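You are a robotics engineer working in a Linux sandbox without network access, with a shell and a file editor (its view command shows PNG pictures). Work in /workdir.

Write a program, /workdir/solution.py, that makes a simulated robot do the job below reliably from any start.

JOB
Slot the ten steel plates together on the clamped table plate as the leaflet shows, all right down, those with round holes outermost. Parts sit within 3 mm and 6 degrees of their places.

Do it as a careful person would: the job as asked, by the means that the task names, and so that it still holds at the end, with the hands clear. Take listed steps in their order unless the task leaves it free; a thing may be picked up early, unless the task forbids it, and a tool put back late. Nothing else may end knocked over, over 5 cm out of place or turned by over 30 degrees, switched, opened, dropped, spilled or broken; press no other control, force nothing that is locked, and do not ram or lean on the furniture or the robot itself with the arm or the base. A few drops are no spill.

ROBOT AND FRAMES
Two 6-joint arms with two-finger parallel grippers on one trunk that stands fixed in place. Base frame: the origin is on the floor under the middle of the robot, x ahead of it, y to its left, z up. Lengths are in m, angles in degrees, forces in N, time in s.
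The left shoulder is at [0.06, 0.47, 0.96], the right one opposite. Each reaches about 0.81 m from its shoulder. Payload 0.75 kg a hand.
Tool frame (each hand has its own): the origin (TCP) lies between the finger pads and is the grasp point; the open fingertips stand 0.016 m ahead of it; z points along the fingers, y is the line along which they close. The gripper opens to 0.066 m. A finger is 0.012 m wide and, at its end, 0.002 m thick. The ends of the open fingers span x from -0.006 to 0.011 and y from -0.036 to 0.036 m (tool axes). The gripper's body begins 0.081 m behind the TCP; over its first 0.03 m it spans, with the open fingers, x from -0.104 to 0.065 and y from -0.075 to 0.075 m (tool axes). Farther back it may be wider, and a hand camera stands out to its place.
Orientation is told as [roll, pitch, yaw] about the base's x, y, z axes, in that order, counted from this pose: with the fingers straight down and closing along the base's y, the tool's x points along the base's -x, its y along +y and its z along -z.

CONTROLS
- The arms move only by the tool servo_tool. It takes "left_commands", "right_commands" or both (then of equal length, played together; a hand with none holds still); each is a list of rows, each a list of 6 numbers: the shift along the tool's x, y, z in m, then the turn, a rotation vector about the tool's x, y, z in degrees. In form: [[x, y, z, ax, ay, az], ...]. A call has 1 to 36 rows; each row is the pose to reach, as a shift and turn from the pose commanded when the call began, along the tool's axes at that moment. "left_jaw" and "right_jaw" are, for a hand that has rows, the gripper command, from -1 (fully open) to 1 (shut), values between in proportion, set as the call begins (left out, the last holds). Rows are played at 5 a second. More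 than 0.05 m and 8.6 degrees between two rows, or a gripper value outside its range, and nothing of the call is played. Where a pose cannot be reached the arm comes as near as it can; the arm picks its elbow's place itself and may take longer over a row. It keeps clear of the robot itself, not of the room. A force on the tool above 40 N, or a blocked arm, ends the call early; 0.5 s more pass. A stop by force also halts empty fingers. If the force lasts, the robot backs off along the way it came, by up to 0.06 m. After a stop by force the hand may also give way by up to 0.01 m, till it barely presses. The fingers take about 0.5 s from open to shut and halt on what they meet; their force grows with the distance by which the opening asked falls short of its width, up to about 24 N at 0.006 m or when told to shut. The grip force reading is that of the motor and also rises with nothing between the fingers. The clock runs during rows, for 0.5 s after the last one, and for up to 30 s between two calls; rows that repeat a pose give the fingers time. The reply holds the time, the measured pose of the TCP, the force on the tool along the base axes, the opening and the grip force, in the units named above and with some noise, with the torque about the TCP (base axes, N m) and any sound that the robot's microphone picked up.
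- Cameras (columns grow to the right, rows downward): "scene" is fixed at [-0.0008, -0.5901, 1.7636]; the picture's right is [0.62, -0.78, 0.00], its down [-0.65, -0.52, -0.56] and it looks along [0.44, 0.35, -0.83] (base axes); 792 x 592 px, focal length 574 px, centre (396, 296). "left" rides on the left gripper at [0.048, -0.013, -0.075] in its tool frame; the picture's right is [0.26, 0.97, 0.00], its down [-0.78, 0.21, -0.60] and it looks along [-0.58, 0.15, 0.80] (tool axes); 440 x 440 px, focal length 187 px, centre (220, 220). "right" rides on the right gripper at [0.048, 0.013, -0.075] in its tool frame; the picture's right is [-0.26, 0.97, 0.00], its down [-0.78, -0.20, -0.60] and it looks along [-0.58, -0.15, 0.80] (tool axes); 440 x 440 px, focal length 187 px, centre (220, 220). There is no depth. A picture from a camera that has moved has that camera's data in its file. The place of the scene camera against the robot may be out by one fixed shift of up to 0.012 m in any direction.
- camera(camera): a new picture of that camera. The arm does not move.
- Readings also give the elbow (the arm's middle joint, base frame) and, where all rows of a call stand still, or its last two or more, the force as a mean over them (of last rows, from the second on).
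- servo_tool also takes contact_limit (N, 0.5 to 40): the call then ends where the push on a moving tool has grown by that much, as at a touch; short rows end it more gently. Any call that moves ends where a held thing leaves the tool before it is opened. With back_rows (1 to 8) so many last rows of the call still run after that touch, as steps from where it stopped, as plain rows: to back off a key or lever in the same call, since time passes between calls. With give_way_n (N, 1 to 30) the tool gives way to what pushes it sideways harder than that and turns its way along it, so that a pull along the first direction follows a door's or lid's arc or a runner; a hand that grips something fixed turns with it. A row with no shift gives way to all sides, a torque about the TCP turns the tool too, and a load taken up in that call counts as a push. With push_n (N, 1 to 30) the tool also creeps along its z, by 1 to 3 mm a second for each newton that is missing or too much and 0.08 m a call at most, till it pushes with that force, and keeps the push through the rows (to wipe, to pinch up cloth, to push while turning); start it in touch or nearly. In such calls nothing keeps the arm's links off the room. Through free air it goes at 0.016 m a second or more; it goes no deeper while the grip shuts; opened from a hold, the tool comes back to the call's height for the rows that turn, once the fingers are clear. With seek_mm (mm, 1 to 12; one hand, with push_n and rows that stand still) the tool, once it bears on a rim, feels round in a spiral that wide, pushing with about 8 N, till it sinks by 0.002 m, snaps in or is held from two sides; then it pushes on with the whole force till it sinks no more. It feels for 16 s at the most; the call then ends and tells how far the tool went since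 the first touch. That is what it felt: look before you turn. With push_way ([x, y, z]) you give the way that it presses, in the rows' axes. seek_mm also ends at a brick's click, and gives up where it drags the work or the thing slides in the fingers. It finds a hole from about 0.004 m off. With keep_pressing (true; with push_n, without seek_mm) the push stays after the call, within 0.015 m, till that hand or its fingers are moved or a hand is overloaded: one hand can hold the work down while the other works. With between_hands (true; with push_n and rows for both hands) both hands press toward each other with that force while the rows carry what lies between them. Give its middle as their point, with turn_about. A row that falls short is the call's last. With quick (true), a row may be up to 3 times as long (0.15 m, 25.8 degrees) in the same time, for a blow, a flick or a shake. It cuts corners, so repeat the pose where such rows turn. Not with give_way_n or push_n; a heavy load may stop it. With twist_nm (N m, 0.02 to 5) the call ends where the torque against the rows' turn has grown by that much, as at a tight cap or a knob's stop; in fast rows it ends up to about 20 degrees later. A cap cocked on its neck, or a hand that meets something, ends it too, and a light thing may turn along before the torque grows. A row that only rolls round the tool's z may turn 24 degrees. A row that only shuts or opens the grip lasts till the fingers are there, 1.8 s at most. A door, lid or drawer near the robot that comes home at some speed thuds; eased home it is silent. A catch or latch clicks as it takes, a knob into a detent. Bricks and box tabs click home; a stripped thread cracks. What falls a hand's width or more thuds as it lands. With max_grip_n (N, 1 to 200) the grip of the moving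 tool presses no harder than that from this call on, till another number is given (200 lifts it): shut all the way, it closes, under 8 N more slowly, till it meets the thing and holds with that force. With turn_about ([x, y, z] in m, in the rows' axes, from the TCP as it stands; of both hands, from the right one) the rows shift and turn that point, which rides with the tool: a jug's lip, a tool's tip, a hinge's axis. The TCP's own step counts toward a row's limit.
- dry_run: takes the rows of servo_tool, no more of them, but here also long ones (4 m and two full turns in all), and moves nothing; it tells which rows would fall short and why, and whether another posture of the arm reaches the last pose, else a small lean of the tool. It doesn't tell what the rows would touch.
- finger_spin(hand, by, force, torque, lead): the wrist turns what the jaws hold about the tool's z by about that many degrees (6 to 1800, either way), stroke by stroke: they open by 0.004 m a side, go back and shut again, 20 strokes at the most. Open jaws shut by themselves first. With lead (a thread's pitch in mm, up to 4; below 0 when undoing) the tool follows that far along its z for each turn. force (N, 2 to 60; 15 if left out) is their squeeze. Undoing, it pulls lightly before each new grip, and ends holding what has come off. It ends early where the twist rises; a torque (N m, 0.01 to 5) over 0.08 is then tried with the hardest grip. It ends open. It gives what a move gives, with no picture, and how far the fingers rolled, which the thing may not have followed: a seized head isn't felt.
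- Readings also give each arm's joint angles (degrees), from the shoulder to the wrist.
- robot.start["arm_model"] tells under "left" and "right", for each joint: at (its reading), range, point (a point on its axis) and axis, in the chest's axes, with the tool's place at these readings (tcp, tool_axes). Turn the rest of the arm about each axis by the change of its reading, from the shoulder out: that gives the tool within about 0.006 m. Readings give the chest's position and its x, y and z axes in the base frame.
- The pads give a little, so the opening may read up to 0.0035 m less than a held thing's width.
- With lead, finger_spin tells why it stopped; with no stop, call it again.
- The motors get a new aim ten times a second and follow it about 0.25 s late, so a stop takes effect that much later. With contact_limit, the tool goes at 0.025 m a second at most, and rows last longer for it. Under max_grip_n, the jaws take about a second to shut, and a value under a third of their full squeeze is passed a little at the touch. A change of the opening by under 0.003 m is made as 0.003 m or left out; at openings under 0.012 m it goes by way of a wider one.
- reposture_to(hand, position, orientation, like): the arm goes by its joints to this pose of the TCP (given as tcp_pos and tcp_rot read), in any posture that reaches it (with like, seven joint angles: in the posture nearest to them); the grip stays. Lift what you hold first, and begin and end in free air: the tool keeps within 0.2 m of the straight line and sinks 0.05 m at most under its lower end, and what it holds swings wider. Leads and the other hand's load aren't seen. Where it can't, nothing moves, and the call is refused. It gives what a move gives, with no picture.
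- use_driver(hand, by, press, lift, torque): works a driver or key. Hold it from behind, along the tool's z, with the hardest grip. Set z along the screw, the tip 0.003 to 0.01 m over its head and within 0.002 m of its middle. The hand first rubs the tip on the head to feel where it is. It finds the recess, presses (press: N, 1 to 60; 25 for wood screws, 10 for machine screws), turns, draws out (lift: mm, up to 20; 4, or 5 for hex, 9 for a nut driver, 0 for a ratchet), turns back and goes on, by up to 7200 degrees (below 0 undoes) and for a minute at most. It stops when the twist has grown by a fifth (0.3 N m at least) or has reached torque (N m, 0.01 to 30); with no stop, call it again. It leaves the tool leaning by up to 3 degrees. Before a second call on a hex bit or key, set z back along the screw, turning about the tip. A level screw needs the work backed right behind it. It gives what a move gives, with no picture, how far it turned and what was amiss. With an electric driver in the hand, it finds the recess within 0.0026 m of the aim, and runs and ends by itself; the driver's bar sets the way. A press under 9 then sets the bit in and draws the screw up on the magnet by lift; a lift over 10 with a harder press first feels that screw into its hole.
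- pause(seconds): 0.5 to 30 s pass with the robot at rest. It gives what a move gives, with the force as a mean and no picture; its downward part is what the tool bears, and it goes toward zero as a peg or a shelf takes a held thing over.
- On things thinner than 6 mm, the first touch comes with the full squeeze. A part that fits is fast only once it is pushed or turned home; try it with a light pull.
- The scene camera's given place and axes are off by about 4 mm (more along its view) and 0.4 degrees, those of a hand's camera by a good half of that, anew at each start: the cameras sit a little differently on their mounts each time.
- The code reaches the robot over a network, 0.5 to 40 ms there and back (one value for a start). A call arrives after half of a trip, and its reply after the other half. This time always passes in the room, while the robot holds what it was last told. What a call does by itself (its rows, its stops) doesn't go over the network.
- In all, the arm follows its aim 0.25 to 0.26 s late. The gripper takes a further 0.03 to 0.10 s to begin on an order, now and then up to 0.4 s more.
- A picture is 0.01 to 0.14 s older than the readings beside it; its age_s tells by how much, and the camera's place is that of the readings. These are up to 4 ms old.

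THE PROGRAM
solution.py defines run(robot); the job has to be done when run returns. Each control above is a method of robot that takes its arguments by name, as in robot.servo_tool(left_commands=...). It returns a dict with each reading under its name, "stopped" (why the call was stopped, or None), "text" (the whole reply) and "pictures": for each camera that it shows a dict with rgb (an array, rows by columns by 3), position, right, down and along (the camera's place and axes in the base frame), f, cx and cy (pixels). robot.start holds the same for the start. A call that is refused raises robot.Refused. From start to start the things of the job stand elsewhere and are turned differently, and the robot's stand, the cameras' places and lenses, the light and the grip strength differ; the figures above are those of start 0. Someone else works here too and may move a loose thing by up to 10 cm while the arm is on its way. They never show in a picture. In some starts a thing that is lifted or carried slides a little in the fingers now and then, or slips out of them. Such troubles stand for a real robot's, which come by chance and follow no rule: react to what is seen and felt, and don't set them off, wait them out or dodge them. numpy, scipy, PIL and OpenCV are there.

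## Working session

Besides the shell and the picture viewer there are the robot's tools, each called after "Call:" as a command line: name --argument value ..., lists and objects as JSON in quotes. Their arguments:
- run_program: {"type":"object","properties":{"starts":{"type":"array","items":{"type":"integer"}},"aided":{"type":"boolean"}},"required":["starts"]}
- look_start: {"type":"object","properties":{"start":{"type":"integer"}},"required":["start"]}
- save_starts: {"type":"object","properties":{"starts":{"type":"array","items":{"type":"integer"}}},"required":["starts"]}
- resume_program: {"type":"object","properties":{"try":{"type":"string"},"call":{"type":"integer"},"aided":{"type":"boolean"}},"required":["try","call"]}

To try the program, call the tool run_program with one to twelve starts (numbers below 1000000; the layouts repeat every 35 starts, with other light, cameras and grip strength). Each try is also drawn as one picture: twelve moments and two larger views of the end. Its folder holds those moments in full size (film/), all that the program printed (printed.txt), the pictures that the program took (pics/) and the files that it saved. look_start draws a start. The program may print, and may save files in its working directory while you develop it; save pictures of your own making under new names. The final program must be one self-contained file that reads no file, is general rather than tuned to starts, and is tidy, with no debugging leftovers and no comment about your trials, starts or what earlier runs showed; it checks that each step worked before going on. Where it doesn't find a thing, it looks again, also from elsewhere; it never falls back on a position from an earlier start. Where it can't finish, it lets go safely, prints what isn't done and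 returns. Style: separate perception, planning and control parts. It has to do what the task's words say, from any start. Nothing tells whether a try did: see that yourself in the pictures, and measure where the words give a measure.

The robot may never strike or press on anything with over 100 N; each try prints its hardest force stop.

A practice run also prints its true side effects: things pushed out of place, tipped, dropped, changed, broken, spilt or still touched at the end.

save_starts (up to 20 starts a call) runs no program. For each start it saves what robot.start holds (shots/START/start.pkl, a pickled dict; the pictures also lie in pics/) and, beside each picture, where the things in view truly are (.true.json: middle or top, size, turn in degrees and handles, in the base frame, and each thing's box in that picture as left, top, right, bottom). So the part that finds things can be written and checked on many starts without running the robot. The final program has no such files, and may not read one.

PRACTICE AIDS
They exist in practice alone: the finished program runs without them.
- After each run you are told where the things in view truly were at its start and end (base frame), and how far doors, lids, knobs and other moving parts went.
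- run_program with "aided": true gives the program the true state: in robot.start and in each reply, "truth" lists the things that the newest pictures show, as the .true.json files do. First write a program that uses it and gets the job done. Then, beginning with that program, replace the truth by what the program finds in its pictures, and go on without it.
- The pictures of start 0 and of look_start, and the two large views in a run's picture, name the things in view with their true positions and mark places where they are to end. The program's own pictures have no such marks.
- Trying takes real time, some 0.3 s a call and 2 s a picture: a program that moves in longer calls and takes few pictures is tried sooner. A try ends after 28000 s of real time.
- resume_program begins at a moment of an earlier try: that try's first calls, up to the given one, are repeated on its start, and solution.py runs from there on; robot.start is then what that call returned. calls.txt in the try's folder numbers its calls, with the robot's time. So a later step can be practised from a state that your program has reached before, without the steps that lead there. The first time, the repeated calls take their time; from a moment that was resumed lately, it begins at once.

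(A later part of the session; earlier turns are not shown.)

```bash
cd /workdir && cat src/d_sight.py src/e_plan.py
```

```text
# ======================================================================================
# Perception: finding the parts, and keeping track of them and of the hands
# ======================================================================================
SEEN, CLEARLY_SEEN = 0.36, 0.48


class Plate(Frame):
    def __init__(self, local, length):
        super().__init__(local, shape=PLATE_SHAPES[length, False])
        self.length, self.holed = length, False
        self.seat, self.parked = None, False

    def set_holed(self, holed):
        self.holed, self.shape = holed, PLATE_SHAPES[self.length, holed]

    def attach(self, parent):
        world = self.world
        self.parent, self.local = parent, inverse(parent.world) @ world if parent else world

    def face(self, place):
        """Of the plate's two like frames, take the one that is turned least from this place."""
        if self.world[:3, 0] @ place[:3, 0] < 0:
            self.local = self.local @ turn('z', 180)

    @property
    def down(self):
        """Whether both ends of the plate are right down in its seat."""
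        corners = [(x, 0, 0) for x in (-self.length / 2, self.length / 2)]
        offsets = apply(inverse(self.seat) @ self.world, corners) - corners
        return np.abs(offsets[:, :2]).max() < 0.0035 and offsets[:, 2].max() < 0.0025

    def overlaps(self, other):
        along, across, _ = np.abs(apply(inverse(other.world) @ self.world, [(0, 0, HEIGHT)])[0])
        return across < 0.015 and along < (self.length + other.length) / 2 - 0.01

    def matches(self, other):
        return self.length == other.length and np.linalg.norm(self.world[:2, 3] - other.world[:2, 3]) < 0.008


def support(views, parts, solids):
    """How well the views show the parts' edges, from 0 to 1."""
    values = np.concatenate([[]] + [Outline(view, part, solids).support() for view in views for part in parts])
    return values.sum() / (len(values) + 5)


def evidence(views, plate, solids):
    """How much speaks for a plate's being in its place, less what speaks against it."""
    return sum((Outline(view, plate, solids).support() - 0.25).sum() for view in views)


def sweep(view, image, centre, span, cell, step, response):
    """Draw an image onto a level plane, turned step by step, and list the peaks of a response: (value, pose)."""
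    camera, size = view.frame.world, int(span / cell)
    lens = np.array([[view.focal, 0, view.centre[0]], [0, view.focal, view.centre[1]], [0, 0, 1]])
    rays = np.dstack([*np.meshgrid(*map(np.arange, view.size)), np.ones_like(image)]) @ (camera[:3, :3] @ np.linalg.inv(lens)).T
    usable = (view.hidden == 0) & (rays[..., 2] < -0.35 * np.linalg.norm(rays, axis=2))
    layers, peaks = np.dstack([image, usable]).astype(np.float32), []
    for yaw in np.arange(0, 180, step):
        plane = pose(centre) @ turn('z', yaw) @ shift(-span / 2, -span / 2)
        warp = lens @ (inverse(camera) @ plane)[:3, [0, 1, 3]] * (cell, cell, 1)
        level = cv2.warpPerspective(layers, warp, (size, size), flags=cv2.WARP_INVERSE_MAP | cv2.INTER_LINEAR)
        values = response(level[..., 0], level[..., 1] > 0.99)
        tops = np.argwhere((values == cv2.dilate(values, np.ones((9, 31)))) & (values > 0.1))
        tops = tops[np.argsort(-values[tuple(tops.T)])[:20]]
        peaks += [(values[row, column], plane @ shift(column * cell, row * cell)) for row, column in tops]
    return peaks


def best_distinct(peaks, alike, count):
    distinct = []
    for _, thing in sorted(peaks, key=lambda peak: -peak[0]):
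        if len(distinct) < count and not any(alike(thing, other) for other in distinct):
            distinct.append(thing)
    return distinct


def box_mean(image, cell, width, height):
    return cv2.blur(image.astype(np.float32), (int(width / cell) | 1, int(height / cell) | 1))


def table_candidates(view):
    """Places at which yellow spots lie like the table plate's clamps."""
    cell = 0.004

    def response(yellow, usable):
        spots = view.saturate(np.maximum(box_mean(yellow, cell, 0.02, 0.02) - box_mean(yellow, cell, 0.05, 0.05), 0) / 3)
        spots = cv2.dilate(spots * (box_mean(usable, cell, 0.05, 0.05) > 0.99), np.ones((3, 3)))
        clamps = np.sort([np.roll(spots, (-round(y / cell), -round(x / cell)), (0, 1)) for x, y in CLAMPS], axis=0)
        return clamps[:3].mean(0) - 2 * np.maximum(box_mean(yellow, cell, 0.14, 0.14), 0)

    yellow = view.image[..., :2].mean(2) - view.image[..., 2]
    peaks = [peak for level in np.arange(0.6, 0.95, 0.04) for peak in sweep(view, yellow, (0.55, 0, level), 1.1, cell, 3, response)]
    return best_distinct(peaks, lambda a, b: np.linalg.norm(difference(a, b) * (1, 1, 1, 0, 0, 0.1)) < 0.06, 6)


def plate_candidates(view, level):
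    """Plates whose top edges would be the thin warm or bright lines in a view."""
    cell, found = 0.002, []
    ahead = view.frame.world[:3, 3] + 0.15 * view.frame.world[:3, 2]
    for length in (LONG, SHORT):
        def response(warmth, usable):
            ridge = np.maximum(warmth - np.maximum(np.roll(warmth, 3, 0), np.roll(warmth, -3, 0)), 0)
            ridge = cv2.dilate(view.saturate(ridge / 4) * cv2.erode(usable.astype(np.uint8), np.ones((7, 1))), np.ones((2, 1)))
            end, reach = box_mean(ridge, cell, 0.024, cell), int((length / 2 + 0.018) / cell)
            return box_mean(ridge, cell, length, cell) - 0.4 * (np.roll(end, reach, 1) + np.roll(end, -reach, 1))

        peaks = sweep(view, 2 * view.image[..., 0] - view.image[..., 2], (*ahead[:2], level + HEIGHT), 0.8, cell, 1.5, response)
        found += best_distinct([(value, Plate(place @ shift(z=-HEIGHT), length)) for value, place in peaks if value > 0.3],
                               Plate.overlaps, 9)
    return found


class Sight:
    """What is known of the table plate, the plates and the hands, kept up to date from pictures."""

    def __init__(self, robot, arms):
        self.robot = robot
        self.hands = {arm: Frame(arm.reading) for arm in arms}
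        self.cameras = {arm: Frame(inverse(arm.reading) @ camera_pose(robot.start['pictures'][arm.hand]), self.hands[arm])
                        for arm in arms}
        self.table, self.plates, self.slotted, self.views = None, [], [], []

    @property
    def parts(self):
        return [self.table] + self.plates

    @property
    def unbraced(self):
        """The long plates that can lean in their slots, since no short one holds them yet."""
        return self.slotted if all(plate.length == LONG for plate in self.slotted) else []

    def update_hands(self):
        for arm, hand in self.hands.items():
            tool, covariance = arm.believed()
            hand.expect(tool, covariance + spread(1.5, 0.6))

    def hand_view(self, arm):
        view = View(self.robot.camera(camera=arm.hand)['pictures'][arm.hand], self.cameras[arm])
        for other, hand in self.hands.items():
            for piece in fingers(other.width) + ([] if other is arm else GRIPPER_BODY):
                view.hide(apply(hand.world, piece), 6 if other is arm else 4)
        return view

    def scene_view(self):
        picture = self.robot.camera(camera='scene')['pictures']['scene']
        return View(picture, Frame(camera_pose(picture)))

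    def find_table(self, view, tilt=0.3):
        """Look for the table plate in a view whose camera may be tilted by so many degrees."""
        found = [(0, None)]
        for place in table_candidates(view):
            table = Frame(place, shape=TABLE_SHAPE)
            table.expect(place, spread(np.array([15, 15, 25]), np.array([tilt, tilt, 2.5])))
            Fit([view], [table], [table], [table]).search()
            found.append((support([view], [table], [table]), table))
        seen, table = max(found, key=lambda entry: entry[0])
        if seen > 0.45:
            yaw = (np.arctan2(table.local[1, 0], table.local[0, 0]) / DEG + 90) % 180 - 90
            self.table = Frame(pose(table.local[:3, 3]) @ turn('z', yaw), shape=TABLE_SHAPE)
        return self.table

    def register(self, view, hand, parts):
        """Find a hand's true pose from the parts at rest in its picture. A pose far off needs better evidence."""
        expected, covariance = hand.expected, hand.covariance
        Fit([view], parts, [hand], self.parts).search()
        near, seen = hand.local, support([view], parts, self.parts)
        if seen < CLEARLY_SEEN:
            hand.expect(expected, covariance * 6)
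            Fit([view], parts, [hand], self.parts).search()
            if support([view], parts, self.parts) > max(seen + 0.06, CLEARLY_SEEN - 0.04):
                return True
            hand.expect(expected, covariance)
        hand.local = near if seen > 0.3 else expected
        return seen > 0.3

    def look(self, arms, plate=None, covariance=None, steady=False):
        """Place these hands' cameras against the parts at rest, and find one plate. Returns how well it shows."""
        self.update_hands()
        resting = [part for part in self.parts if steady or part is not plate]
        views = {arm: self.hand_view(arm) for arm in arms}
        arms = [arm for arm in arms if self.register(views[arm], self.hands[arm], resting)]
        self.views, free = [views[arm] for arm in arms], [self.hands[arm] for arm in arms]
        if not arms:
            return 0
        for other in self.unbraced:
            if other is not plate and support(self.views, [other], self.parts) < SEEN:
                self.examine(other)
        if plate:
            plate.expect(plate.local, covariance)
            Fit(self.views, [plate], [plate], self.parts).search()
        fit = Fit(self.views, self.parts, free + [plate] * bool(plate), self.parts)
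        fit.refine((2, 1.5, 1.5))
        for k, arm in enumerate(arms):
            doubt = max(CLEARLY_SEEN - support([self.views[k]], self.parts, self.parts), 0) * 10
            own = fit.covariance[6 * k:6 * k + 6, 6 * k:6 * k + 6]
            arm.error.add(arm.reading, arm.load, free[k].local, own + spread(2 * doubt, 0.7 * doubt))
        return min(support([view], [plate] if plate else resting, self.parts) for view in self.views)

    def examine(self, plate):
        """Find in the last pictures whether a slotted plate sits well, leans (long) or stands proud (short)."""
        def score(state):
            plate.local = plate.seat @ state
            return evidence(self.views, plate, self.parts)

        if plate.length == LONG:
            faults = [turn('x', way * lean) for way in (-1, 1) for lean in np.arange(6.5, 13, 1.5)]
        else:
            faults = [shift(z=height) @ turn('y', slant) for height in np.arange(0.002, 0.0201, 0.002)
                      for slant in np.array([-1, -0.5, 0, 0.5, 1]) * height / 0.075 / DEG]
            faults = [fault for fault in faults if apply(fault, [(-0.085, 0, 0), (0.085, 0, 0)])[:, 2].max() > 0.003]
        states, top = [np.eye(4)] + faults, (0, 0, HEIGHT)
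        so_far = min(states, key=lambda state: np.linalg.norm(apply(plate.seat @ state, top) - apply(plate.world, top)))
        best = max(states, key=score)
        score(best if score(best) > score(so_far) + 3 else so_far)

    def finds_in(self, plate, seat):
        """Whether the last pictures show a plate in this seat."""
        plate.local = plate.seat = seat
        self.examine(plate)
        return support(self.views, [plate], self.parts) > CLEARLY_SEEN - 0.06


class Survey:
    """Finds the plates that stand loose, from several pictures of the hands' cameras."""
    COUNTS = {LONG: len(LONG_SEATS), SHORT: len(SHORT_SEATS)}

    def __init__(self, sight):
        self.sight, self.known = sight, list(sight.plates)
        self.views, self.guesses, self.found = [], [], []

    def add_view(self, arm):
        sight = self.sight
        if not sight.look([arm]):
            return
        view, hand = sight.views[0], Frame(sight.hands[arm].local)
        hand.expected, hand.covariance = sight.hands[arm].expected, sight.hands[arm].covariance
        view.frame = Frame(sight.cameras[arm].local, hand)
        self.views.append(view)
        level = np.median([plate.world[2, 3] for plate in self.found] or sight.table.world[2, 3] - TAB_DEPTH)
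        for plate in plate_candidates(view, level):
            if not any(map(plate.overlaps, self.known)) and not any(map(plate.matches, self.found)):
                plate.expect(plate.local, spread(np.array([7, 3, 3]), np.array([0.7, 0.3, 1.0])))
                Fit([view], [plate], [plate], self.solids(plate)).search()
                self.guesses.append(plate)
        view.maps.clear()
        for _ in range(2):
            self.choose()
            Fit(self.views, sight.parts, [view.frame.parent for view in self.views] + self.found, sight.parts).refine()

    def solids(self, plate):
        return [plate] + [other for other in self.sight.plates if not plate.overlaps(other)]

    def choose(self):
        """Keep as many guesses as there are plates: those that all pictures together bear out best."""
        ranked = []
        for plate in self.guesses:
            def score(place):
                plate.local = place
                return evidence(self.views, plate, self.solids(plate))

            upright = pose(plate.local[:3, 3]) @ turn('z', np.arctan2(plate.local[1, 0], plate.local[0, 0]) / DEG)
            slots_on = [upright @ shift(count * PITCH) for count in (0, -1, 1)]
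            plate.expect(max(slots_on, key=score), spread(5, np.array([0.7, 0.2, 1.0])))
            Fit(self.views, [plate], [plate], self.solids(plate)).refine((3, 2, 1.5))
            ranked.append((score(plate.local), plate))
        self.guesses = [plate for value, plate in ranked if value > 0]
        ranked = [(value, plate) for value, plate in ranked if value > 10 and support(self.views, [plate], self.solids(plate)) > 0.33]
        chosen = self.known + best_distinct(ranked, Plate.overlaps, len(ranked))
        self.sight.plates = [plate for length, count in self.COUNTS.items()
                             for plate in [plate for plate in chosen if plate.length == length][:count]]
        self.found = [plate for plate in self.sight.plates if plate not in self.known]

    def holes(self, plate):
        """How well the pictures show round holes in a plate."""
        plate.set_holed(True)
        seen = []
        for view in self.views:
            eye = apply(inverse(plate.world), view.frame.world[:3, 3])
            if abs(eye[1]) > 0.3 * np.linalg.norm(eye):
                outline = Outline(view, plate, self.sight.parts, 1.5)
                seen += list(outline.support()[plate.shape.loop[outline.index] > 0])
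        return sum(seen) / (len(seen) + 10)

    def complete(self):
        """Whether all plates are found in two pictures each, and the holed ones clearly told from the rest."""
        sight, clear = self.sight, True
        for length, count in self.COUNTS.items():
            plates = [plate for plate in sight.plates if plate.length == length]
            holes = [self.holes(plate) if plate in self.found else float(plate.holed) for plate in plates]
            plain, holed = sorted([0] * 3 + holes)[-3:-1]
            for plate, seen in zip(plates, holes):
                plate.set_holed(seen >= max(holed, 0.22))
            clear &= len(plates) == count and holed > max(1.4 * plain, 0.22)
        return clear and all(sum(support([view], [plate], sight.parts) > SEEN for view in self.views) >= 2 for plate in self.found)


# ======================================================================================
# Planning: grips, tilts and places. A hand leans along the plate, toward its shoulder
# ======================================================================================
UP = np.array([0.0, 0.0, 1.0])
GRIP_DEPTH, FORK = 0.004, 0.013


def skin(corners, step):
    """Points all over the surface of a convex solid."""
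    points = []
    for a, b, c in corners[ConvexHull(corners).simplices]:
        count = int(max(np.linalg.norm(b - a), np.linalg.norm(c - a)) / step) + 1
        points += [a + (b - a) * i / count + (c - a) * j / count for i in range(count + 1) for j in range(count + 1 - i)]
    points = np.array(points)
    return points[np.unique(np.round(points / step), axis=0, return_index=True)[1]]


FINGER_SKIN = skin(FINGER, 0.003)
BODY_SKIN = np.vstack([skin(piece, 0.008) for piece in GRIPPER_BODY])


def gripper_skin(tool, width):
    return apply(tool, np.vstack([(FINGER_SKIN + (0, width / 2, 0)) * (1, side, 1) for side in (-1, 1)] + [BODY_SKIN]))


def clearance(points, plates):
    """How far the points stay from the plates."""
    gaps = [np.abs(apply(inverse(plate.world), points) - (0, 0, HEIGHT / 2)) - (plate.length / 2, THICK / 2, HEIGHT / 2)
            for plate in plates]
    return min([np.linalg.norm(np.maximum(gap, 0), axis=1).min() for gap in gaps] + [1.0])


def leaning(lean):
    """The tool leaning in a plate's plane, its camera on the upper side."""
    return turn('y', lean) @ turn('z', 180 * (lean < 0)) @ FINGERS_DOWN


def grip_pose(offset, lean, depth=GRIP_DEPTH):
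    """The tool on a plate's top edge."""
    return shift(offset, 0, HEIGHT - depth) @ leaning(lean)


def way_to(arm, place):
    """Toward which end of a plate the arm's shoulder lies: 1 or -1."""
    return np.sign(apply(inverse(place), arm.kinematics.shoulder)[0])


def least_tilt(arm, tool_at, start=0, bend=BENT):
    """The least tilt at which the arm reaches tool_at(tilt)."""
    for tilt in np.arange(start, 45, 0.5):
        if arm.reaches(tool_at(tilt), bend):
            return tilt
    raise Trouble('a place is out of the %s arm\'s reach' % arm.hand)


def braced_tilt(arm, tool_at):
    """The tilt at which the arm reaches tool_at(tilt) with its shoulder as it stands."""
    shoulder, low, high = arm.angles[1], -20.0, 40.0
    for _ in range(16):
        tilt = (low + high) / 2
        low, high = (tilt, high) if arm.bends(tool_at(tilt))[0] > shoulder else (low, tilt)
    return high


def tilting(arm, place, pivot=0.0):
    """A function that gives a plate's place tilted toward the arm's shoulder, about a line at the pivot's height."""
    side = np.sign(apply(inverse(place), arm.kinematics.shoulder)[1])
    return lambda tilt: place @ shift(z=pivot) @ turn('x', -side * tilt) @ shift(z=-pivot)


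def in_reach(arm, place, grip, start=0, bend=BENT, pivot=0.0):
    """The place of a plate held by this grip, tilted as far as the reach calls for."""
    tilted = tilting(arm, place, pivot)
    return tilted(least_tilt(arm, lambda tilt: tilted(tilt) @ grip, start, bend))


def choose_lean(arm, place, offset, leans):
    """The first of these leans at which the arm takes a plate and lifts it without wringing its wrist."""
    for lean in np.sign(offset) * np.array(leans):
        grip = grip_pose(offset, lean)
        tools = [in_reach(arm, shift(z=height) @ place, grip) @ grip for height in (0, 0.09)]
        if all(arm.at_ease(tool) and abs(arm.kinematics.posture(tool)[3]) < 73 * DEG for tool in tools):
            return lean
    raise Trouble('the %s hand has no good grip on a plate' % arm.hand)


def seats_in_order(table):
    """The places with the length of their plate and whether it is holed, in the leaflet's order."""
    long = [table @ shift(x) @ turn('z', 90) for x in LONG_SEATS]
    short = [table @ shift(0, y) for y in SHORT_SEATS]
    return ([(long[k], LONG, k in (0, 3)) for k in (2, 1, 3, 0)]
            + [(short[k], SHORT, k in (0, 5)) for k in (1, 4, 3, 2, 0, 5)])


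def tilt_of(place):
    return np.arcsin(-place[2, 1]) / DEG


def perched(seat, tilt, across, height):
    """A long plate tilted toward the seat's y, with the low edge of its tabs at this place over the slots."""
    return seat @ shift(0, across, height) @ turn('x', -tilt) @ shift(0, -THICK / 2, TAB_DEPTH)


TAB_EDGES = np.array([(x, THICK / 2, -TAB_DEPTH) for x in (-TAB_AT, TAB_AT)])


def tab_edges(place, seat):
    """Where the low edges of a long plate's two tabs lie in the seat's frame."""
    return apply(inverse(seat) @ place, TAB_EDGES)


def footing(place, seat):
    """The line on the table plate on which a tilted long plate rests."""
    edges = tab_edges(place, seat)
    run = edges[1] - edges[0]
    return seat @ shift(*edges.mean(0)[:2]) @ turn('z', np.arctan2(run[1], run[0]) / DEG)


def fork_tip(place, offset, lean, across, depth):
    """The place for the tip of the finger on a plate's y side, that far from the plate's middle and below its top."""
    return place @ shift(offset - 0.016 * np.sin(lean * DEG), across, HEIGHT - depth)


def fork_pose(tip, lean, tilt):
    return tip @ turn('x', -tilt) @ shift(0, -FORK / 2) @ leaning(lean) @ shift(z=-0.016)


def watching(target, heading, pitch, distance):
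    """A tool pose from which the hand's camera sees a point past the open fingers."""
    return pose(target) @ turn('z', heading) @ turn('y', -pitch) @ FINGERS_DOWN @ shift(-0.015, 0, -distance)


def watch_pose(arm, seat, tool, plate):
    """A near pose for this arm to see a plate's face from, all the way from the other hand's tool pose to its seat."""
    target = apply(seat, (-0.02 * np.sign(inverse(plate.local)[0, 3]), 0, HEIGHT / 2))
    normal = seat[:3, 1] * np.sign(seat[:3, 1] @ (target - arm.kinematics.shoulder))
    face = np.arctan2(normal[1], normal[0]) / DEG
    aside = np.sign(np.cross(normal, target - arm.kinematics.shoulder)[2])
    busy = np.vstack([gripper_skin(tool, 0.03)[::3], apply(tool @ plate.local, plate.shape.points[::20])])
    busy = cKDTree(np.vstack([busy, busy - UP * 0.04, busy - UP * 0.08]))
    for distance in np.arange(0.13, 0.35, 0.02):
        for swerve, pitch in ((25, 40), (35, 35), (10, 45), (35, 45), (45, 45)):
            tool = watching(target, face + aside * swerve, pitch, distance)
            if arm.at_ease(tool) and busy.query(gripper_skin(tool, OPEN)[::3], distance_upper_bound=0.1)[0].min() > 0.04:
                return tool
    raise Trouble('no place for the %s hand to watch from' % arm.hand)


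def rest_pose(arm):
    """In front of the arm's shoulder, out of the other hand's way."""
    return pose(arm.kinematics.shoulder + (0.34, -0.17 * arm.side, 0.04)) @ turn('z', -30 * arm.side) @ FINGERS_DOWN


def aside_pose(arm):
    """Out of the scene camera's way."""
    return pose(arm.kinematics.shoulder + (0.23, 0.24 * arm.side, 0.11)) @ turn('z', 45 * arm.side) @ FINGERS_DOWN


# Where to look for plates: ahead of the table plate and to the arm's side of it, heading inward, pitch
FIRST_LOOKS = [(0, 0.09, 0, 20), (0, 0.24, 0, 38), (0, 0.33, 55, 35), (0, 0.27, -40, 32)]
FURTHER_LOOKS = [[(0, 0.28, 25, 25), (0, 0.36, 75, 40), (-0.03, 0.3, -55, 30)],
                 [(-0.12, 0.1, 0, 15), (-0.1, 0.3, 0, 15), (0, 0.46, 0, 25), (0.06, 0.3, 10, 35)]]


def survey_poses(arm, table, looks):
    tools = [watching(table[:3, 3] + (ahead, arm.side * aside, 0.03), -arm.side * heading, pitch, 0.19)
             for ahead, aside, heading, pitch in looks]
    return [tool for tool in tools if arm.at_ease(tool)]


def overlook_pose(arm, table):
    """A pose from which the hand's camera sees the grid from the arm's own side."""
    return watching(table[:3, 3] + (0, arm.side * 0.06, 0.03), -arm.side * 50, 28, 0.17)
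```

```bash
cd /workdir && cat src/f_job.py
```

```text
# ======================================================================================
# Control: a hand at work on a plate, with the other hand's camera looking on
# ======================================================================================
class Hand:
    CARRY, GAP = 0.085, 0.020
    PERCH, PROPPED = 14, 7

    def __init__(self, arm, sight):
        self.arm, self.sight = arm, sight
        self.helper = None
        self.plate, self.origin = None, None
        self.pads = np.eye(4)
        self.watching = False

    # ---- seeing -----------------------------------------------------------------------
    @property
    def place(self):
        return self.arm.tool @ self.plate.local

    @property
    def grip(self):
        return inverse(self.plate.local)

    @property
    def holding(self):
        return bool(self.plate) and 0.002 < self.arm.width < 0.006

    def watch(self, seat):
        self.arm.swing(watch_pose(self.arm, seat, self.helper.arm.tool, self.helper.plate))
        self.watching = True

    def overlook(self):
        self.arm.swing(overlook_pose(self.arm, self.sight.table.world))
        self.watching = True

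    def rest(self):
        if np.linalg.norm(difference(self.arm.tool, rest_pose(self.arm))[:3]) > 0.04:
            self.arm.swing(rest_pose(self.arm))
        if self.arm.width < OPEN - 0.005:
            self.arm.set_jaw(OPEN)
        self.watching = False

    @property
    def eyes(self):
        return [self.arm] + [self.helper.arm] * self.helper.watching

    def pinched(self, local):
        """A plate's place in the hand, laid flat between the pads."""
        pad = apply(inverse(local), PAD) * (1, 0, 1)
        swing = Rotation.align_vectors([(0, np.sign(local[1, 1]), 0)], [local[:3, 1]])[0].as_matrix()
        return pose(apply(self.pads, PAD), swing @ local[:3, :3]) @ pose(-pad)

    def see_held(self):
        """Measure how the plate lies in the fingers; it may have slid."""
        plate, before = self.plate, self.pinched(self.plate.local)
        pad, results = apply(inverse(before), PAD), []
        for mm, degrees in (((2, 1.2, 2), (0.7, 1.5, 0.6)), ((8, 1.2, 6), (0.7, 10, 0.6)), ((5, 2, 5), (6, 5, 2))):
            plate.local = before
            seen = self.sight.look(self.eyes, plate, about(pad, spread(np.array(mm), np.array(degrees))))
            results.append((seen - 0.03 * len(results), plate.local))
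            if seen > CLEARLY_SEEN:
                break
        seen, plate.local = max(results, key=lambda result: result[0])
        if seen < SEEN:
            plate.local = before
            raise Trouble('the plate is not seen in the %s hand' % self.arm.hand)

    def see_standing(self, plate, mm=(1.5, 1.5, 3), degrees=(4, 1.5, 1)):
        return self.sight.look(self.eyes, plate, spread(np.array(mm), np.array(degrees)))

    def see_parked(self, plate):
        return self.see_standing(plate, (1, 3, 2), (0.5, 1, 1.5)) > SEEN

    # ---- moving a held plate ----------------------------------------------------------
    def loads(self, support=0.0):
        """The plate's weight, less what it rests on bears."""
        return [((support - self.plate.shape.weight) * UP, apply(self.plate.local, (0, 0, HEIGHT / 2)))]

    def bring(self, *places, support=0.0, touching=False, **options):
        self.arm.move(*[place @ self.grip for place in places], loads=self.loads(support),
                      free=not (support or touching), **options)

    def braced(self, place_at):
        """The place_at(tilt) that the arm reaches with its shoulder at rest."""
        return place_at(braced_tilt(self.arm, lambda tilt: place_at(tilt) @ self.grip))

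    def steer(self, place_at, speed=0.02, **options):
        """Move a long plate with the shoulder at rest, since it cannot lift it this far out. The tilt gives way."""
        self.bring(self.braced(place_at), speed=speed, braced=True, **options)

    def offsets(self, place):
        """How far the plate's lower corners are from where they would be in this place: along, across, up."""
        corners = [(x, 0, 0) for x in (-0.075, 0.075)]
        return apply(inverse(place) @ self.place, corners) - corners

    def carry(self, place, tilt=0, bend=BENT):
        """Lift the plate out and carry it over the others to above this place."""
        arm, start = self.arm, self.place
        rubbing = self.plate.length == SHORT and not arm.can_raise(self.loads(-3))
        strong = self.plate.length == SHORT or arm.can_raise(self.loads())
        top = self.sight.table.world[2, 3] + self.CARRY if strong else self.origin[2, 3] + HEIGHT + TAB_DEPTH + 0.014

        def raised(spot, height):
            return shift(z=height - spot[2, 3]) @ spot

        way = [raised(start, min(start[2, 3] + 0.032, top)), raised(start, top)]
        if strong and not rubbing:
            self.bring(in_reach(arm, way[0], self.grip), speed=0.04, touching=True)
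            self.bring(in_reach(arm, way[1], self.grip), speed=0.1)
        else:
            for spot in way:
                self.steer(tilting(arm, spot, rubbing * HEIGHT / 2), 0.04, touching=True)
        if strong:
            self.bring(in_reach(arm, raised(place, top), self.grip, tilt, bend), speed=0.12)
        else:
            for spot in (between(start, place, 0.5), place):
                self.steer(tilting(arm, raised(spot, top)), 0.12, touching=True)

    def show(self, seat):
        if not self.helper.watching:
            self.helper.watch(seat)
        self.see_held()
        self.pads = shift(0, apply(self.plate.local, apply(self.grip, PAD) * (1, 0, 1))[1], 0)

    # ---- taking and letting go --------------------------------------------------------
    def reach_for(self, plate, grip):
        """Bring the open fingers down astride a plate's top edge."""
        arm, grip = self.arm, grip @ inverse(self.pads)
        bend, pivot = (WELL_BENT, HEIGHT / 2) if plate.parked else (BENT, 0)

        def above(height):
            return in_reach(arm, shift(z=height) @ plate.world, grip, 0, bend, pivot) @ grip

        if np.linalg.norm(difference(arm.tool, above(0.09))[3:]) > 45 * DEG:
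            arm.swing(above(0.11))
        arm.move(above(0.09), above(0.04), speed=0.15, jaw=self.GAP)
        for height in (0.02, 0.0):
            if self.sight.look([arm], plate, spread(1.0, 0.5), steady=True) < SEEN:
                raise Trouble('the plate is not where it was')
            arm.move(above(height), speed=0.04)
        self.trim_height(above(0))

    def trim_height(self, tool):
        for _ in range(5):
            if abs(self.arm.tool[2, 3] - tool[2, 3]) > 0.003:
                self.arm.nudge(tool)

    def close_on(self, plate):
        self.arm.set_jaw(0)
        if not 0.002 < self.arm.width < 0.006:
            self.arm.set_jaw(self.GAP)
            raise Trouble('the %s hand did not get hold of the plate' % self.arm.hand)
        self.sight.update_hands()
        plate.attach(self.sight.hands[self.arm])
        plate.local = self.pinched(plate.local)
        self.plate = plate

    def take(self, plate, grip):
        self.reach_for(plate, grip)
        self.origin = plate.world
        self.close_on(plate)

    def let_go(self):
        self.sight.update_hands()
        self.plate.attach(None)
        self.plate = None
        self.arm.set_jaw(FORK)
        self.arm.loads = []

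    def rise(self, place, height, **options):
        """Raise the empty hand, tilting it about a plate's place if the reach calls for it."""
        grip = inverse(place) @ self.arm.tool
        self.arm.move(in_reach(self.arm, shift(z=height) @ place, grip, 0, STRETCHED) @ grip, **options)

    def withdraw(self, plate):
        self.rise(plate.world, 0.04, speed=0.04, jaw=self.GAP - 0.003)

    def leave(self, place):
        self.helper.rest()
        self.rise(place, 0.05)

    def retreat(self):
        """Draw the empty hand up out of whatever it is in, and back."""
        tool = self.arm.tool
        height = self.sight.table.world[2, 3] + 0.14 - tool[2, 3] if self.sight.table else 0
        if height > 0:
            heading = np.arctan2(tool[1, 1], tool[0, 1]) / DEG + 90
            self.rise(pose(tool[:3, 3]) @ turn('z', heading), height, speed=0.04)
        self.rest()

    def put_back(self):
        """Stand the plate where it was taken from, or, failing that, on whatever is under it."""
        plate = self.plate
        try:
            self.helper.rest()
            self.carry(self.origin)
            if plate.parked:
                self.show(self.origin)
                return self.park(self.origin)
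            self.lower_into_rack()
        except Trouble:
            if self.plate:
                down = shift(z=min(self.sight.table.world[2, 3] - self.place[2, 3], 0))
                with suppress(Trouble):
                    self.arm.send([down @ self.arm.command], contact_limit=8)
        if self.plate:
            self.let_go()
            self.withdraw(plate)

    def lower_into_rack(self):
        for _ in range(3):
            hover = in_reach(self.arm, shift(z=0.018) @ self.origin, self.grip)
            self.bring(hover, speed=0.04)
            self.see_held()
            self.align(hover, (0.003, 0.0008, 0.003))
            self.bring(in_reach(self.arm, self.origin, self.grip), speed=0.02, support=self.plate.shape.weight)
            if self.offsets(self.origin)[:, 2].max() < 0.005:
                return

    # ---- long plates ------------------------------------------------------------------
    def set_down(self, spot, across, bend):
        """Stand a long plate on the low edges of its tabs, tilted toward the robot."""
        def hovering(tilt):
            return perched(spot, tilt, 0, 0.016)

        tilt = least_tilt(self.arm, lambda tilt: hovering(tilt) @ self.grip, self.PERCH, bend)
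        if self.arm.bends(hovering(tilt) @ self.grip)[0] > self.arm.angles[1]:
            self.bring(hovering(tilt), speed=0.04)
        else:
            self.steer(hovering, 0.04)
        self.see_held()
        self.steer(lambda tilt: perched(spot, tilt, across, 0.006))
        self.creep(spot, across, 0.006)
        self.steer(lambda tilt: perched(spot, tilt, across, 0), support=self.plate.shape.weight)

    def tabs_in(self, seat):
        edges = tab_edges(self.place, seat)
        return edges[:, 2].max() < -0.0018 and np.abs(edges[:, 1]).max() < 0.004

    def creep(self, seat, across, height=None):
        """Edge the tabs' low edges to this far across their slots: at a height, or sliding on what bears them."""
        for _ in range(8):
            edges = tab_edges(self.place, seat)
            level = height or edges[:, 2].mean() - 0.0001
            miss = edges - TAB_EDGES * (1, 0, 0) - (0, across, level)
            if (np.abs(miss) < (0.0006, 0.0006, 0.003)).all() or edges[:, 2].max() < -0.003:
                return
            self.arm.nudge(self.braced(lambda tilt: perched(seat, tilt, across, level)) @ self.grip)

    def drag_in(self, seat):
        """Draw the tabs across their slots until both have dropped in."""
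        for attempt in range(8):
            edges = tab_edges(self.place, seat)
            if edges[:, 1].max() > 0.0027 or abs(edges[:, 0].mean()) > 0.0013 or attempt % 3 == 2:
                self.creep(seat, 0.0)
            self.creep(seat, 0.0026)
            across = np.clip(tab_edges(self.place, seat)[:, 1].mean(), 0.001, 0.003)
            self.steer(lambda tilt: perched(seat, tilt, across, -0.0035), support=self.plate.shape.weight + 1)
            self.see_held()
            if self.tabs_in(seat):
                return
        raise Trouble('the tabs of a long plate did not go into their slots')

    def fork(self, tips, lean, speed=0.015):
        """Move the open fingers astride a long plate, with the shoulder at rest."""
        arm, back = self.arm, inverse(self.pads)
        tools = [fork_pose(tip, lean, braced_tilt(arm, lambda tilt: fork_pose(tip, lean, tilt) @ back)) @ back
                 for tip in tips]
        arm.move(*tools, speed=speed, free=False, braced=True)
        self.trim_height(tools[-1])

    def stand_up(self, plate, offset, lean):
        """Push a plate that leans in its slots upright with the open fingers, so that it sinks in."""
        across = 0.002 if tilt_of(plate.world) > 0 else 0.006
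        for _ in range(5):
            self.fork([fork_tip(plate.seat, offset, lean, across, 0.015)], lean)
            plate.local = plate.seat
            self.see_standing(plate)
            if abs(tilt_of(plate.world)) < 3:
                break
            across -= 0.0005 * tilt_of(plate.world)

    def shift_grip(self, plate, seat, old, new, lean):
        """Let the plate lean on one finger, which glides along it like a ski, and take it near its end.

        It must lean only lightly, or its foot slips. So the jaws shut off centre, and that moves the foot outward.
        """
        def glide(offsets, depth, edging):
            plate.local = perched(footing(plate.world, seat), self.PROPPED, 0, 0)
            self.fork([fork_tip(plate.world, offset, lean, THICK / 2 + 0.001, depth) @ turn('z', edging * np.sign(lean))
                       for offset in offsets], lean, 0.02)

        self.let_go()
        for offsets in ([old], np.linspace(old, new, 5)[1:3], np.linspace(old, new, 5)[3:]):
            glide(offsets, 0.023, 9)
            if self.see_standing(plate, (3, 1.5, 1), (6, 0.5, 1)) < SEEN:
                raise Trouble('a long plate got away from the fingers')
        glide([new], 0.021, 0)
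        self.close_on(plate)

    def slide_home(self, seat):
        """Line a long plate up with its seat, clear of the clamps, and slide it along on its tabs."""
        self.see_held()
        for along in tab_edges(self.place, seat)[:, 0].mean() * np.array([1, 0.7, 0.4, 0.07]):
            spot = seat @ shift(along)
            self.steer(lambda tilt: perched(spot, tilt, 0.001, 0), support=self.plate.shape.weight)
            edges = tab_edges(self.place, spot)
            if abs(edges[:, 0].mean()) > 0.012:
                raise Trouble('a long plate does not slide')
            if edges[:, 1].min() < -0.002:
                self.creep(spot, 0.001)
        self.see_held()

    # ---- short plates -----------------------------------------------------------------
    def align(self, place, tolerance):
        for _ in range(5):
            self.bring(place, speed=0.025)
            if (np.abs(self.offsets(place)) < tolerance).all():
                break

    def pass_level(self, place, level, tolerance):
        """Lower the plate past a level at which edges meet, gently enough to leave the grip as it is."""
        for _ in range(5):
            above = shift(z=level + 0.013) @ place
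            if self.place[2, 3] < above[2, 3] and not self.arm.can_raise(self.loads(-3)):
                self.steer(tilting(self.arm, above, HEIGHT / 2), 0.04, touching=True)
            else:
                self.bring(above, speed=0.04, touching=True)
            self.see_held()
            self.align(shift(z=level + 0.005) @ place, tolerance)
            self.bring(shift(z=level - 0.005) @ place, speed=0.015, support=0.5)
            self.see_held()
            if self.offsets(place)[:, 2].max() > level - 0.002:
                self.bring(shift(z=level - 0.007) @ place, speed=0.015, support=self.plate.shape.weight)
                self.see_held()
            if self.offsets(place)[:, 2].max() < level - 0.002:
                return
        raise Trouble('a short plate did not go down')

    def release_height(self, place):
        others = [plate for plate in self.sight.plates if plate is not self.plate]
        return next(height for height in np.arange(0, 0.05, 0.002)
                    if clearance(gripper_skin(shift(z=height) @ place @ self.grip, FORK), others) > 0.003)

    def park(self, station):
        """Hang a short plate across the long ones, between their slots."""
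        place = in_reach(self.arm, station, self.grip, 0, WELL_BENT, HEIGHT / 2)
        self.pass_level(place, HEIGHT / 2, (0.0008, 0.003, 0.003))
        self.bring(shift(z=self.release_height(place)) @ place, speed=0.02, support=self.plate.shape.weight / 2)
        plate, aside = self.plate, apply(inverse(station) @ self.place, (0, 0, HEIGHT / 2))[1]
        self.let_go()
        plate.local, plate.parked = station @ shift(0, aside, 0), True
        self.withdraw(plate)
        self.see_parked(plate)

    def slot_in(self, seat):
        """Lower a short plate into the long ones' slots, as far as the fingers have room."""
        for level in (HEIGHT, HEIGHT / 2):
            self.pass_level(seat, level, (0.0008, 0.0008, 0.003))
        self.bring(shift(z=self.release_height(seat)) @ seat, speed=0.02, support=self.plate.shape.weight / 2)

    def push_down(self, plate, offset, lean):
        """Take a short plate that sticks in its slots by the very edge and push it home."""
        self.take(plate, grip_pose(offset, lean, -0.004))
        self.bring(plate.seat, speed=0.02, support=plate.shape.weight + 8)
        self.let_go()
```

```bash
cd /workdir && cat src/g_main.py dbg.py dbg_run.py
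```

```text
# ======================================================================================
# The job, step by step
# ======================================================================================
class Job:
    SHORT_GRIP, SHORT_LEANS = 0.046, (42, 37, 32, 26)
    MID_GRIP, FAR_GRIP, END_GRIP, LONG_LEANS = 0.02, 0.03, 0.105, (32, 26, 38)
    MOST_TILT = 24

    def __init__(self, robot):
        arms = [Arm(robot, 'left'), Arm(robot, 'right')]
        self.sight = Sight(robot, arms)
        self.hands = left, right = [Hand(arm, self.sight) for arm in arms]
        left.helper, right.helper = right, left
        self.done = self.sight.slotted

    def do(self):
        self.find_table()
        self.find_plates()
        for seat, length, holed in seats_in_order(self.sight.table.world):
            self.fill(seat, length, holed)
        self.check()

    # ---- finding things ---------------------------------------------------------------
    def find_table(self):
        sight = self.sight
        for hand in self.hands:
            hand.arm.swing(aside_pose(hand.arm))
        sight.find_table(sight.scene_view())
        self.rest()
        sight.update_hands()
        if not (sight.table or sight.find_table(sight.scene_view())
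                or any(sight.find_table(sight.hand_view(hand.arm), 3) for hand in self.hands)):
            raise Trouble('the table plate is not found')

    def find_plates(self):
        sight = self.sight
        sight.plates = [plate for plate in sight.plates if plate in self.done or plate.parked]
        survey = Survey(sight)
        for looks in [FIRST_LOOKS] + FURTHER_LOOKS:
            for hand in self.hands:
                for tool in survey_poses(hand.arm, sight.table.world, looks):
                    hand.arm.swing(tool)
                    survey.add_view(hand.arm)
                hand.rest()
            if survey.complete():
                return

    def overlook(self):
        for hand in self.hands:
            hand.overlook()
        self.sight.look([hand.arm for hand in self.hands])

    def next_plate(self, length, holed):
        """The plate of this kind that is waiting halfway, or else the one farthest out."""
        for looked in (False, True):
            loose = [plate for plate in self.sight.plates
                     if plate not in self.done and (plate.length, plate.holed) == (length, holed)]
            if loose:
                return max(loose, key=lambda plate: (plate.parked, np.linalg.norm(plate.world[:2, 3])))
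            if not looked:
                self.find_plates()
        raise Trouble('the next plate is not found standing')

    def nearest_hand(self, place):
        return min(self.hands, key=lambda hand: np.linalg.norm(hand.arm.kinematics.shoulder - place[:3, 3]))

    # ---- trying again -----------------------------------------------------------------
    def rest(self):
        for hand in self.hands:
            hand.rest()

    @staticmethod
    def persist(hand, step, *arguments):
        """Do a step with a held plate, again if it fails with the plate still in the hand."""
        for tries_left in (2, 1, 0):
            try:
                return step(*arguments)
            except Trouble as trouble:
                if not (tries_left and hand.holding):
                    raise
                print('Once more, since', trouble)

    def clear_hands(self):
        """Let go of everything, where it can stand, and draw both hands back."""
        for hand in self.hands:
            with suppress(Trouble):
                if hand.holding:
                    hand.put_back()
                elif hand.plate:
                    hand.let_go()
        for hand in sorted(self.hands, key=lambda hand: not hand.watching):
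            with suppress(Trouble):
                hand.retreat()

    def fill(self, seat, length, holed):
        for tries_left in (2, 1, 0):
            plate = self.next_plate(length, holed)
            plate.face(seat)
            try:
                return self.place_long(plate, seat) if length == LONG else self.place_short(plate, seat)
            except Trouble as trouble:
                if not tries_left:
                    raise
                print('Looking again, since', trouble)
                self.take_stock(plate, seat)
                if plate in self.done:
                    return
                self.find_plates()

    def take_stock(self, plate, seat):
        """After a failed step, see whether the plate has got into its seat, and set right what leans."""
        self.clear_hands()
        self.overlook()
        plate.parked = plate.parked and self.hands[0].see_parked(plate)
        if plate not in self.done and not plate.parked:
            if self.sight.finds_in(plate, seat):
                self.done.append(plate)
            else:
                self.sight.plates.remove(plate)
        with suppress(Trouble):
            self.straighten(self.hands[0])
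        self.clear_hands()

    # ---- long plates ------------------------------------------------------------------
    def place_long(self, plate, seat):
        """Stand the plate tilted on the table plate, draw its tabs into their slots and push it upright."""
        hand = self.nearest_hand(plate.world)
        way = way_to(hand.arm, seat)
        lean = choose_lean(hand.arm, plate.world, way * self.MID_GRIP, self.LONG_LEANS)
        far = not hand.arm.reaches(perched(seat, self.MOST_TILT, 0, 0.016) @ grip_pose(way * self.MID_GRIP, lean))
        offset = way * (self.FAR_GRIP if far else self.MID_GRIP)
        spot = seat @ shift(far * way * (TABLE_SIZE[1] / 2 - TAB_AT - TAB_WIDTH / 2 - 0.003))
        hand.take(plate, grip_pose(offset, lean))
        self.persist(hand, hand.carry, spot, hand.PERCH)
        self.persist(hand, hand.show, seat)
        self.persist(hand, hand.set_down, spot, *((0.006, STRETCHED) if far else (0.0005, BENT)))
        if far:
            hand.see_held()
            hand.shift_grip(plate, seat, offset, way * self.END_GRIP, lean)
            offset = way * self.END_GRIP
            self.persist(hand, hand.slide_home, seat)
        plate.seat = seat
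        for tries_left in (2, 1, 0):
            self.persist(hand, hand.drag_in, seat)
            hand.let_go()
            hand.stand_up(plate, offset, lean)
            if plate.down:
                break
            if not tries_left:
                raise Trouble('a long plate does not sink into its slots')
            hand.close_on(plate)
            hand.see_held()
        self.done.append(plate)
        hand.withdraw(plate)
        self.straighten(hand)
        hand.leave(seat)

    def straighten(self, hand):
        """Set upright any long plate that leans in its slots, where it would bar the short ones."""
        for _ in range(5):
            self.sight.look(hand.eyes)
            for plate in self.sight.unbraced:
                self.sight.examine(plate)
            plate = next((plate for plate in self.sight.unbraced if abs(tilt_of(plate.world)) > 3.5), None)
            if not plate:
                return
            offset, lean = way_to(hand.arm, plate.seat) * np.array([self.END_GRIP, self.LONG_LEANS[0]])
            hand.reach_for(plate, grip_pose(offset, lean, -0.002))
            hand.arm.set_jaw(FORK)
            hand.stand_up(plate, offset, lean)
            hand.withdraw(plate)

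    # ---- short plates -----------------------------------------------------------------
    def short_grip(self, hand, place):
        offset = way_to(hand.arm, place) * self.SHORT_GRIP
        return offset, choose_lean(hand.arm, place, offset, self.SHORT_LEANS)

    def place_short(self, plate, seat):
        """Slot the plate in. If its seat is on the other hand's side, it is left halfway for that hand."""
        hand, fetcher = self.nearest_hand(seat), self.nearest_hand(plate.world)
        if fetcher is not hand and not plate.parked:
            station = self.sight.table.world @ shift(z=HEIGHT / 2)
            hand.rest()
            fetcher.take(plate, grip_pose(*self.short_grip(fetcher, plate.world)))
            self.persist(fetcher, fetcher.carry, station, 0, WELL_BENT)
            self.persist(fetcher, fetcher.show, station)
            self.persist(fetcher, fetcher.park, station)
            fetcher.leave(station)
        hand.helper.rest()
        hand.take(plate, grip_pose(*self.short_grip(hand, plate.world)))
        self.persist(hand, hand.carry, seat)
        self.persist(hand, hand.show, seat)
        self.persist(hand, hand.slot_in, seat)
        hand.let_go()
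        plate.seat, plate.parked = seat, False
        self.done.append(plate)
        self.settle(hand, plate)
        hand.leave(seat)

    def settle(self, hand, plate):
        """See that a short plate has dropped right down, and push it if it has not."""
        for tries_left in (2, 1, 0):
            plate.local = plate.seat
            hand.withdraw(plate)
            hand.see_standing(plate, (1, 1, 6), (0.7, 1, 0.5))
            if plate.down:
                plate.local = plate.seat
                return
            if tries_left:
                hand.push_down(plate, *self.short_grip(hand, plate.seat))

    # ---- the end ----------------------------------------------------------------------
    def check(self):
        """Look the finished grid over from both sides, and push down what stands proud."""
        sight = self.sight
        for _ in range(3):
            self.overlook()
            self.rest()
            for plate in self.done:
                if plate.length == SHORT:
                    sight.examine(plate)
            proud = [plate for plate in self.done if not plate.down]
            for plate in proud:
                hand = self.nearest_hand(plate.seat)
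                hand.push_down(plate, *self.short_grip(hand, plate.seat))
                plate.local = plate.seat
                hand.withdraw(plate)
                hand.leave(plate.seat)
                hand.rest()
            if not proud:
                return

    def report(self):
        missing = len(LONG_SEATS) + len(SHORT_SEATS) - len(self.done)
        proud = sum(not plate.down for plate in self.done)
        if missing or proud:
            print('Not done: %d plates are not slotted in, and %d are not right down.' % (missing, proud))
        else:
            print('All ten plates are slotted in and right down.')


def run(robot):
    job = Job(robot)
    try:
        job.do()
    except Trouble as trouble:
        print('Giving up, since', trouble)
        job.clear_hands()
    job.report()
def draw_fit(view, parts, solids, scale=2, lift=0.7):
    im=cv2.resize((255*(view.rgb/255.)**lift).astype(np.uint8),None,fx=scale,fy=scale,interpolation=cv2.INTER_CUBIC)
    cs,_=cv2.findContours(cv2.resize(view.hidden,None,fx=scale,fy=scale,interpolation=0),cv2.RETR_LIST,cv2.CHAIN_APPROX_SIMPLE)
    cv2.drawContours(im,cs,-1,(0,150,255),1)
    for p in parts:
        o=Outline(view,p,solids)
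        if not len(o): continue
        px=o.drawn()[1]; s=o.support()
        for (u,v),w in zip((px+0.5)*scale,s):
            u=int(u);v=int(v); im[v:v+1+(scale>2),u:u+1+(scale>2)]=(0,255,0) if w>0.35 else (255,0,0)
    return im

import pickle,time
np.set_printoptions(suppress=True,linewidth=200,precision=2)
LOG=open('log.txt','w')
def say(*a):
    import builtins; builtins.print(*a,file=LOG,flush=True)
def print(*a):
    import builtins; say('PRINT',*a); builtins.print(*a)
def fmt(d): return np.round(d*np.r_[[1000]*3,[1/DEG]*3],1)
def wdiff(a,b): return np.r_[b[:3,3]-a[:3,3],Rotation.from_matrix(b[:3,:3]@a[:3,:3].T).as_rotvec()]
COUNT=[0]; SEAT=[]; DATA=[]; REC=[]
_look=Sight.look
def look(s,arms,plate=None,covariance=None,**kw):
    t0=time.time(); r=_look(s,arms,plate,covariance,**kw); n=COUNT[0]; COUNT[0]+=1
    txt='#%d c%d '%(n,len(REC[0].calls))+('DROPPED VIEW ' if len(s.views)<len(arms) else '')
    for v in s.views:
        h=v.frame.parent; a=[a for a in arms if s.hands[a] is h][0]
        txt+=' %s surprise %s sup %.2f'%(a.hand[0],fmt(wdiff(h.expected,h.local)),support([v],[p for p in s.parts if p is not plate],s.parts))
        cv2.imwrite('f%03d_%s.jpg'%(n,a.hand),draw_fit(v,s.parts,s.parts)[...,::-1],[1,92])
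    if plate and s.views:
        txt+='\n      plate moved %s sup %s'%(fmt(difference(plate.expected,plate.local)),np.array([support([v],[plate],s.parts) for v in s.views]))
        if SEAT: txt+=' off %s'%fmt(difference(SEAT[0],plate.world))+(' tabs %s'%(tab_edges(plate.world,SEAT[0])[:,1:]*1000).round(1).tolist() if plate.length==LONG else '')
        try:
            W=pose((0.58,0.005,0.754))@inverse(s.table.world)@plate.world; c=apply(W,(0,0,0.022 if plate.length==LONG else 0.025))
            t=min([t for t in TRUTH if 'centre' in t and ('long' if plate.length==LONG else 'short') in t['name']],key=lambda t:np.linalg.norm(c-t['centre']))
            txt+=' ERR %s yaw %.1f tilt %.1f/%s'%(((c-t['centre'])*1000).round(1),(np.arctan2(W[1,0],W[0,0])/DEG-t['yaw']+90)%180-90,np.arccos(W[2,2])/DEG,t['tilt'])
        except Exception: pass
    say(txt); return r
Sight.look=look
_move=Arm.move
def move(a,*T,**kw):
    _move(a,*T,**kw); say('   go',a.hand[0],fmt(wdiff(T[-1],a.tool)),'q',np.degrees(a.angles).round(0),'F',a.reply[a.hand+'_wrist_force'],'w',a.width)
Arm.move=move
_track=Arm.track
def track(a,path,loads,braced=False,**kw):
    q0=a.angles; way=_track(a,path,loads,braced,**kw); q=a.angles
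    DATA.append(dict(hand=a.hand,q0=q0,q=q,goal=path[-1],cmd=a.kinematics.solve(a.command,q)[0],way=way,loads=loads,path=path,braced=braced,bias=a.lag_bias.copy(),F=a.reply[a.hand+'_wrist_force']))
    return way
Arm.track=track
def traced(cls,name):
    f=getattr(cls,name)
    def g(*a,**k):
        if name in('place_long','place_short'): SEAT[:]=[a[2]]; say('=== plate',a[1].world[:3,3],'to',a[2][:3,3],'call',len(REC[0].calls))
        else: say('>',name,'c%d'%len(REC[0].calls))
        if name in('park','slot_in'): SEAT[:]=[a[1]]
        return f(*a,**k)
    setattr(cls,name,g)
for n in 'reach_for close_on carry let_go withdraw set_down drag_in shift_grip slide_home creep stand_up slot_in park pass_level align push_down put_back retreat'.split(): traced(Hand,n)
for n in 'place_long place_short straighten find_plates check take_stock'.split(): traced(Job,n)
_complete=Survey.complete
def complete(v):
    r=_complete(v); say('SURVEY',r,'table',fmt(difference(pose((0.58,0.005,0.754)),v.sight.table.world)))
    for p in v.found:
        h=p.holed; W=pose((0.58,0.005,0.754))@inverse(v.sight.table.world)@p.world
        say('   ',p.length,h,(W[:3,3]*1000).round(1),'yaw %.1f holes %.2f'%(np.arctan2(W[1,0],W[0,0])/DEG,v.holes(p)),np.array([support([w],[p],v.sight.parts) for w in v.views])); p.set_holed(h)
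    return r
Survey.complete=complete
_examine=Sight.examine
def examine(s,p):
    _examine(s,p); d=difference(p.seat,p.local)
    if np.abs(d).max()>1e-6: say('   FAULT',p.seat[:3,3],fmt(d))
Sight.examine=examine
_nudge=Arm.nudge
def nudge(a,T):
    _nudge(a,T); say('     nudge',fmt(wdiff(T,a.tool)),'F',a.reply[a.hand+'_wrist_force'])
Arm.nudge=nudge
TRUTH=[]
class Recorder:
    def __init__(s,robot): s.robot=robot; s.start=robot.start; s.Refused=robot.Refused; s.calls=[]
    def __getattr__(s,name):
        f=getattr(s.robot,name)
        def g(**kw):
            r=f(**kw); keep={k:v for k,v in r.items() if k not in('pictures','text','truth')}
            if name=='camera': keep['pictures']={k:dict(p,rgb=cv2.imencode('.png',np.ascontiguousarray(p['rgb']))[1]) for k,p in r['pictures'].items()}
            s.calls.append((name,kw,keep))
            if r.get('truth'): TRUTH[:]=r['truth'] if isinstance(r['truth'],list) else r['truth'].get('things',[])
            if r.get('stopped'): say('   STOPPED call',len(s.calls),r['text'][:400])
            return r
        return g
_run=run
def run(robot):
    robot=Recorder(robot); REC.append(robot); t0=time.time()
    try: _run(robot)
    except Exception as e:
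        import traceback; say(traceback.format_exc()); print(repr(e))
    say('real time %.0f'%(time.time()-t0))
    pickle.dump((robot.start,robot.calls),open('replay.pkl','wb')); pickle.dump(DATA,open('data.pkl','wb'))
```

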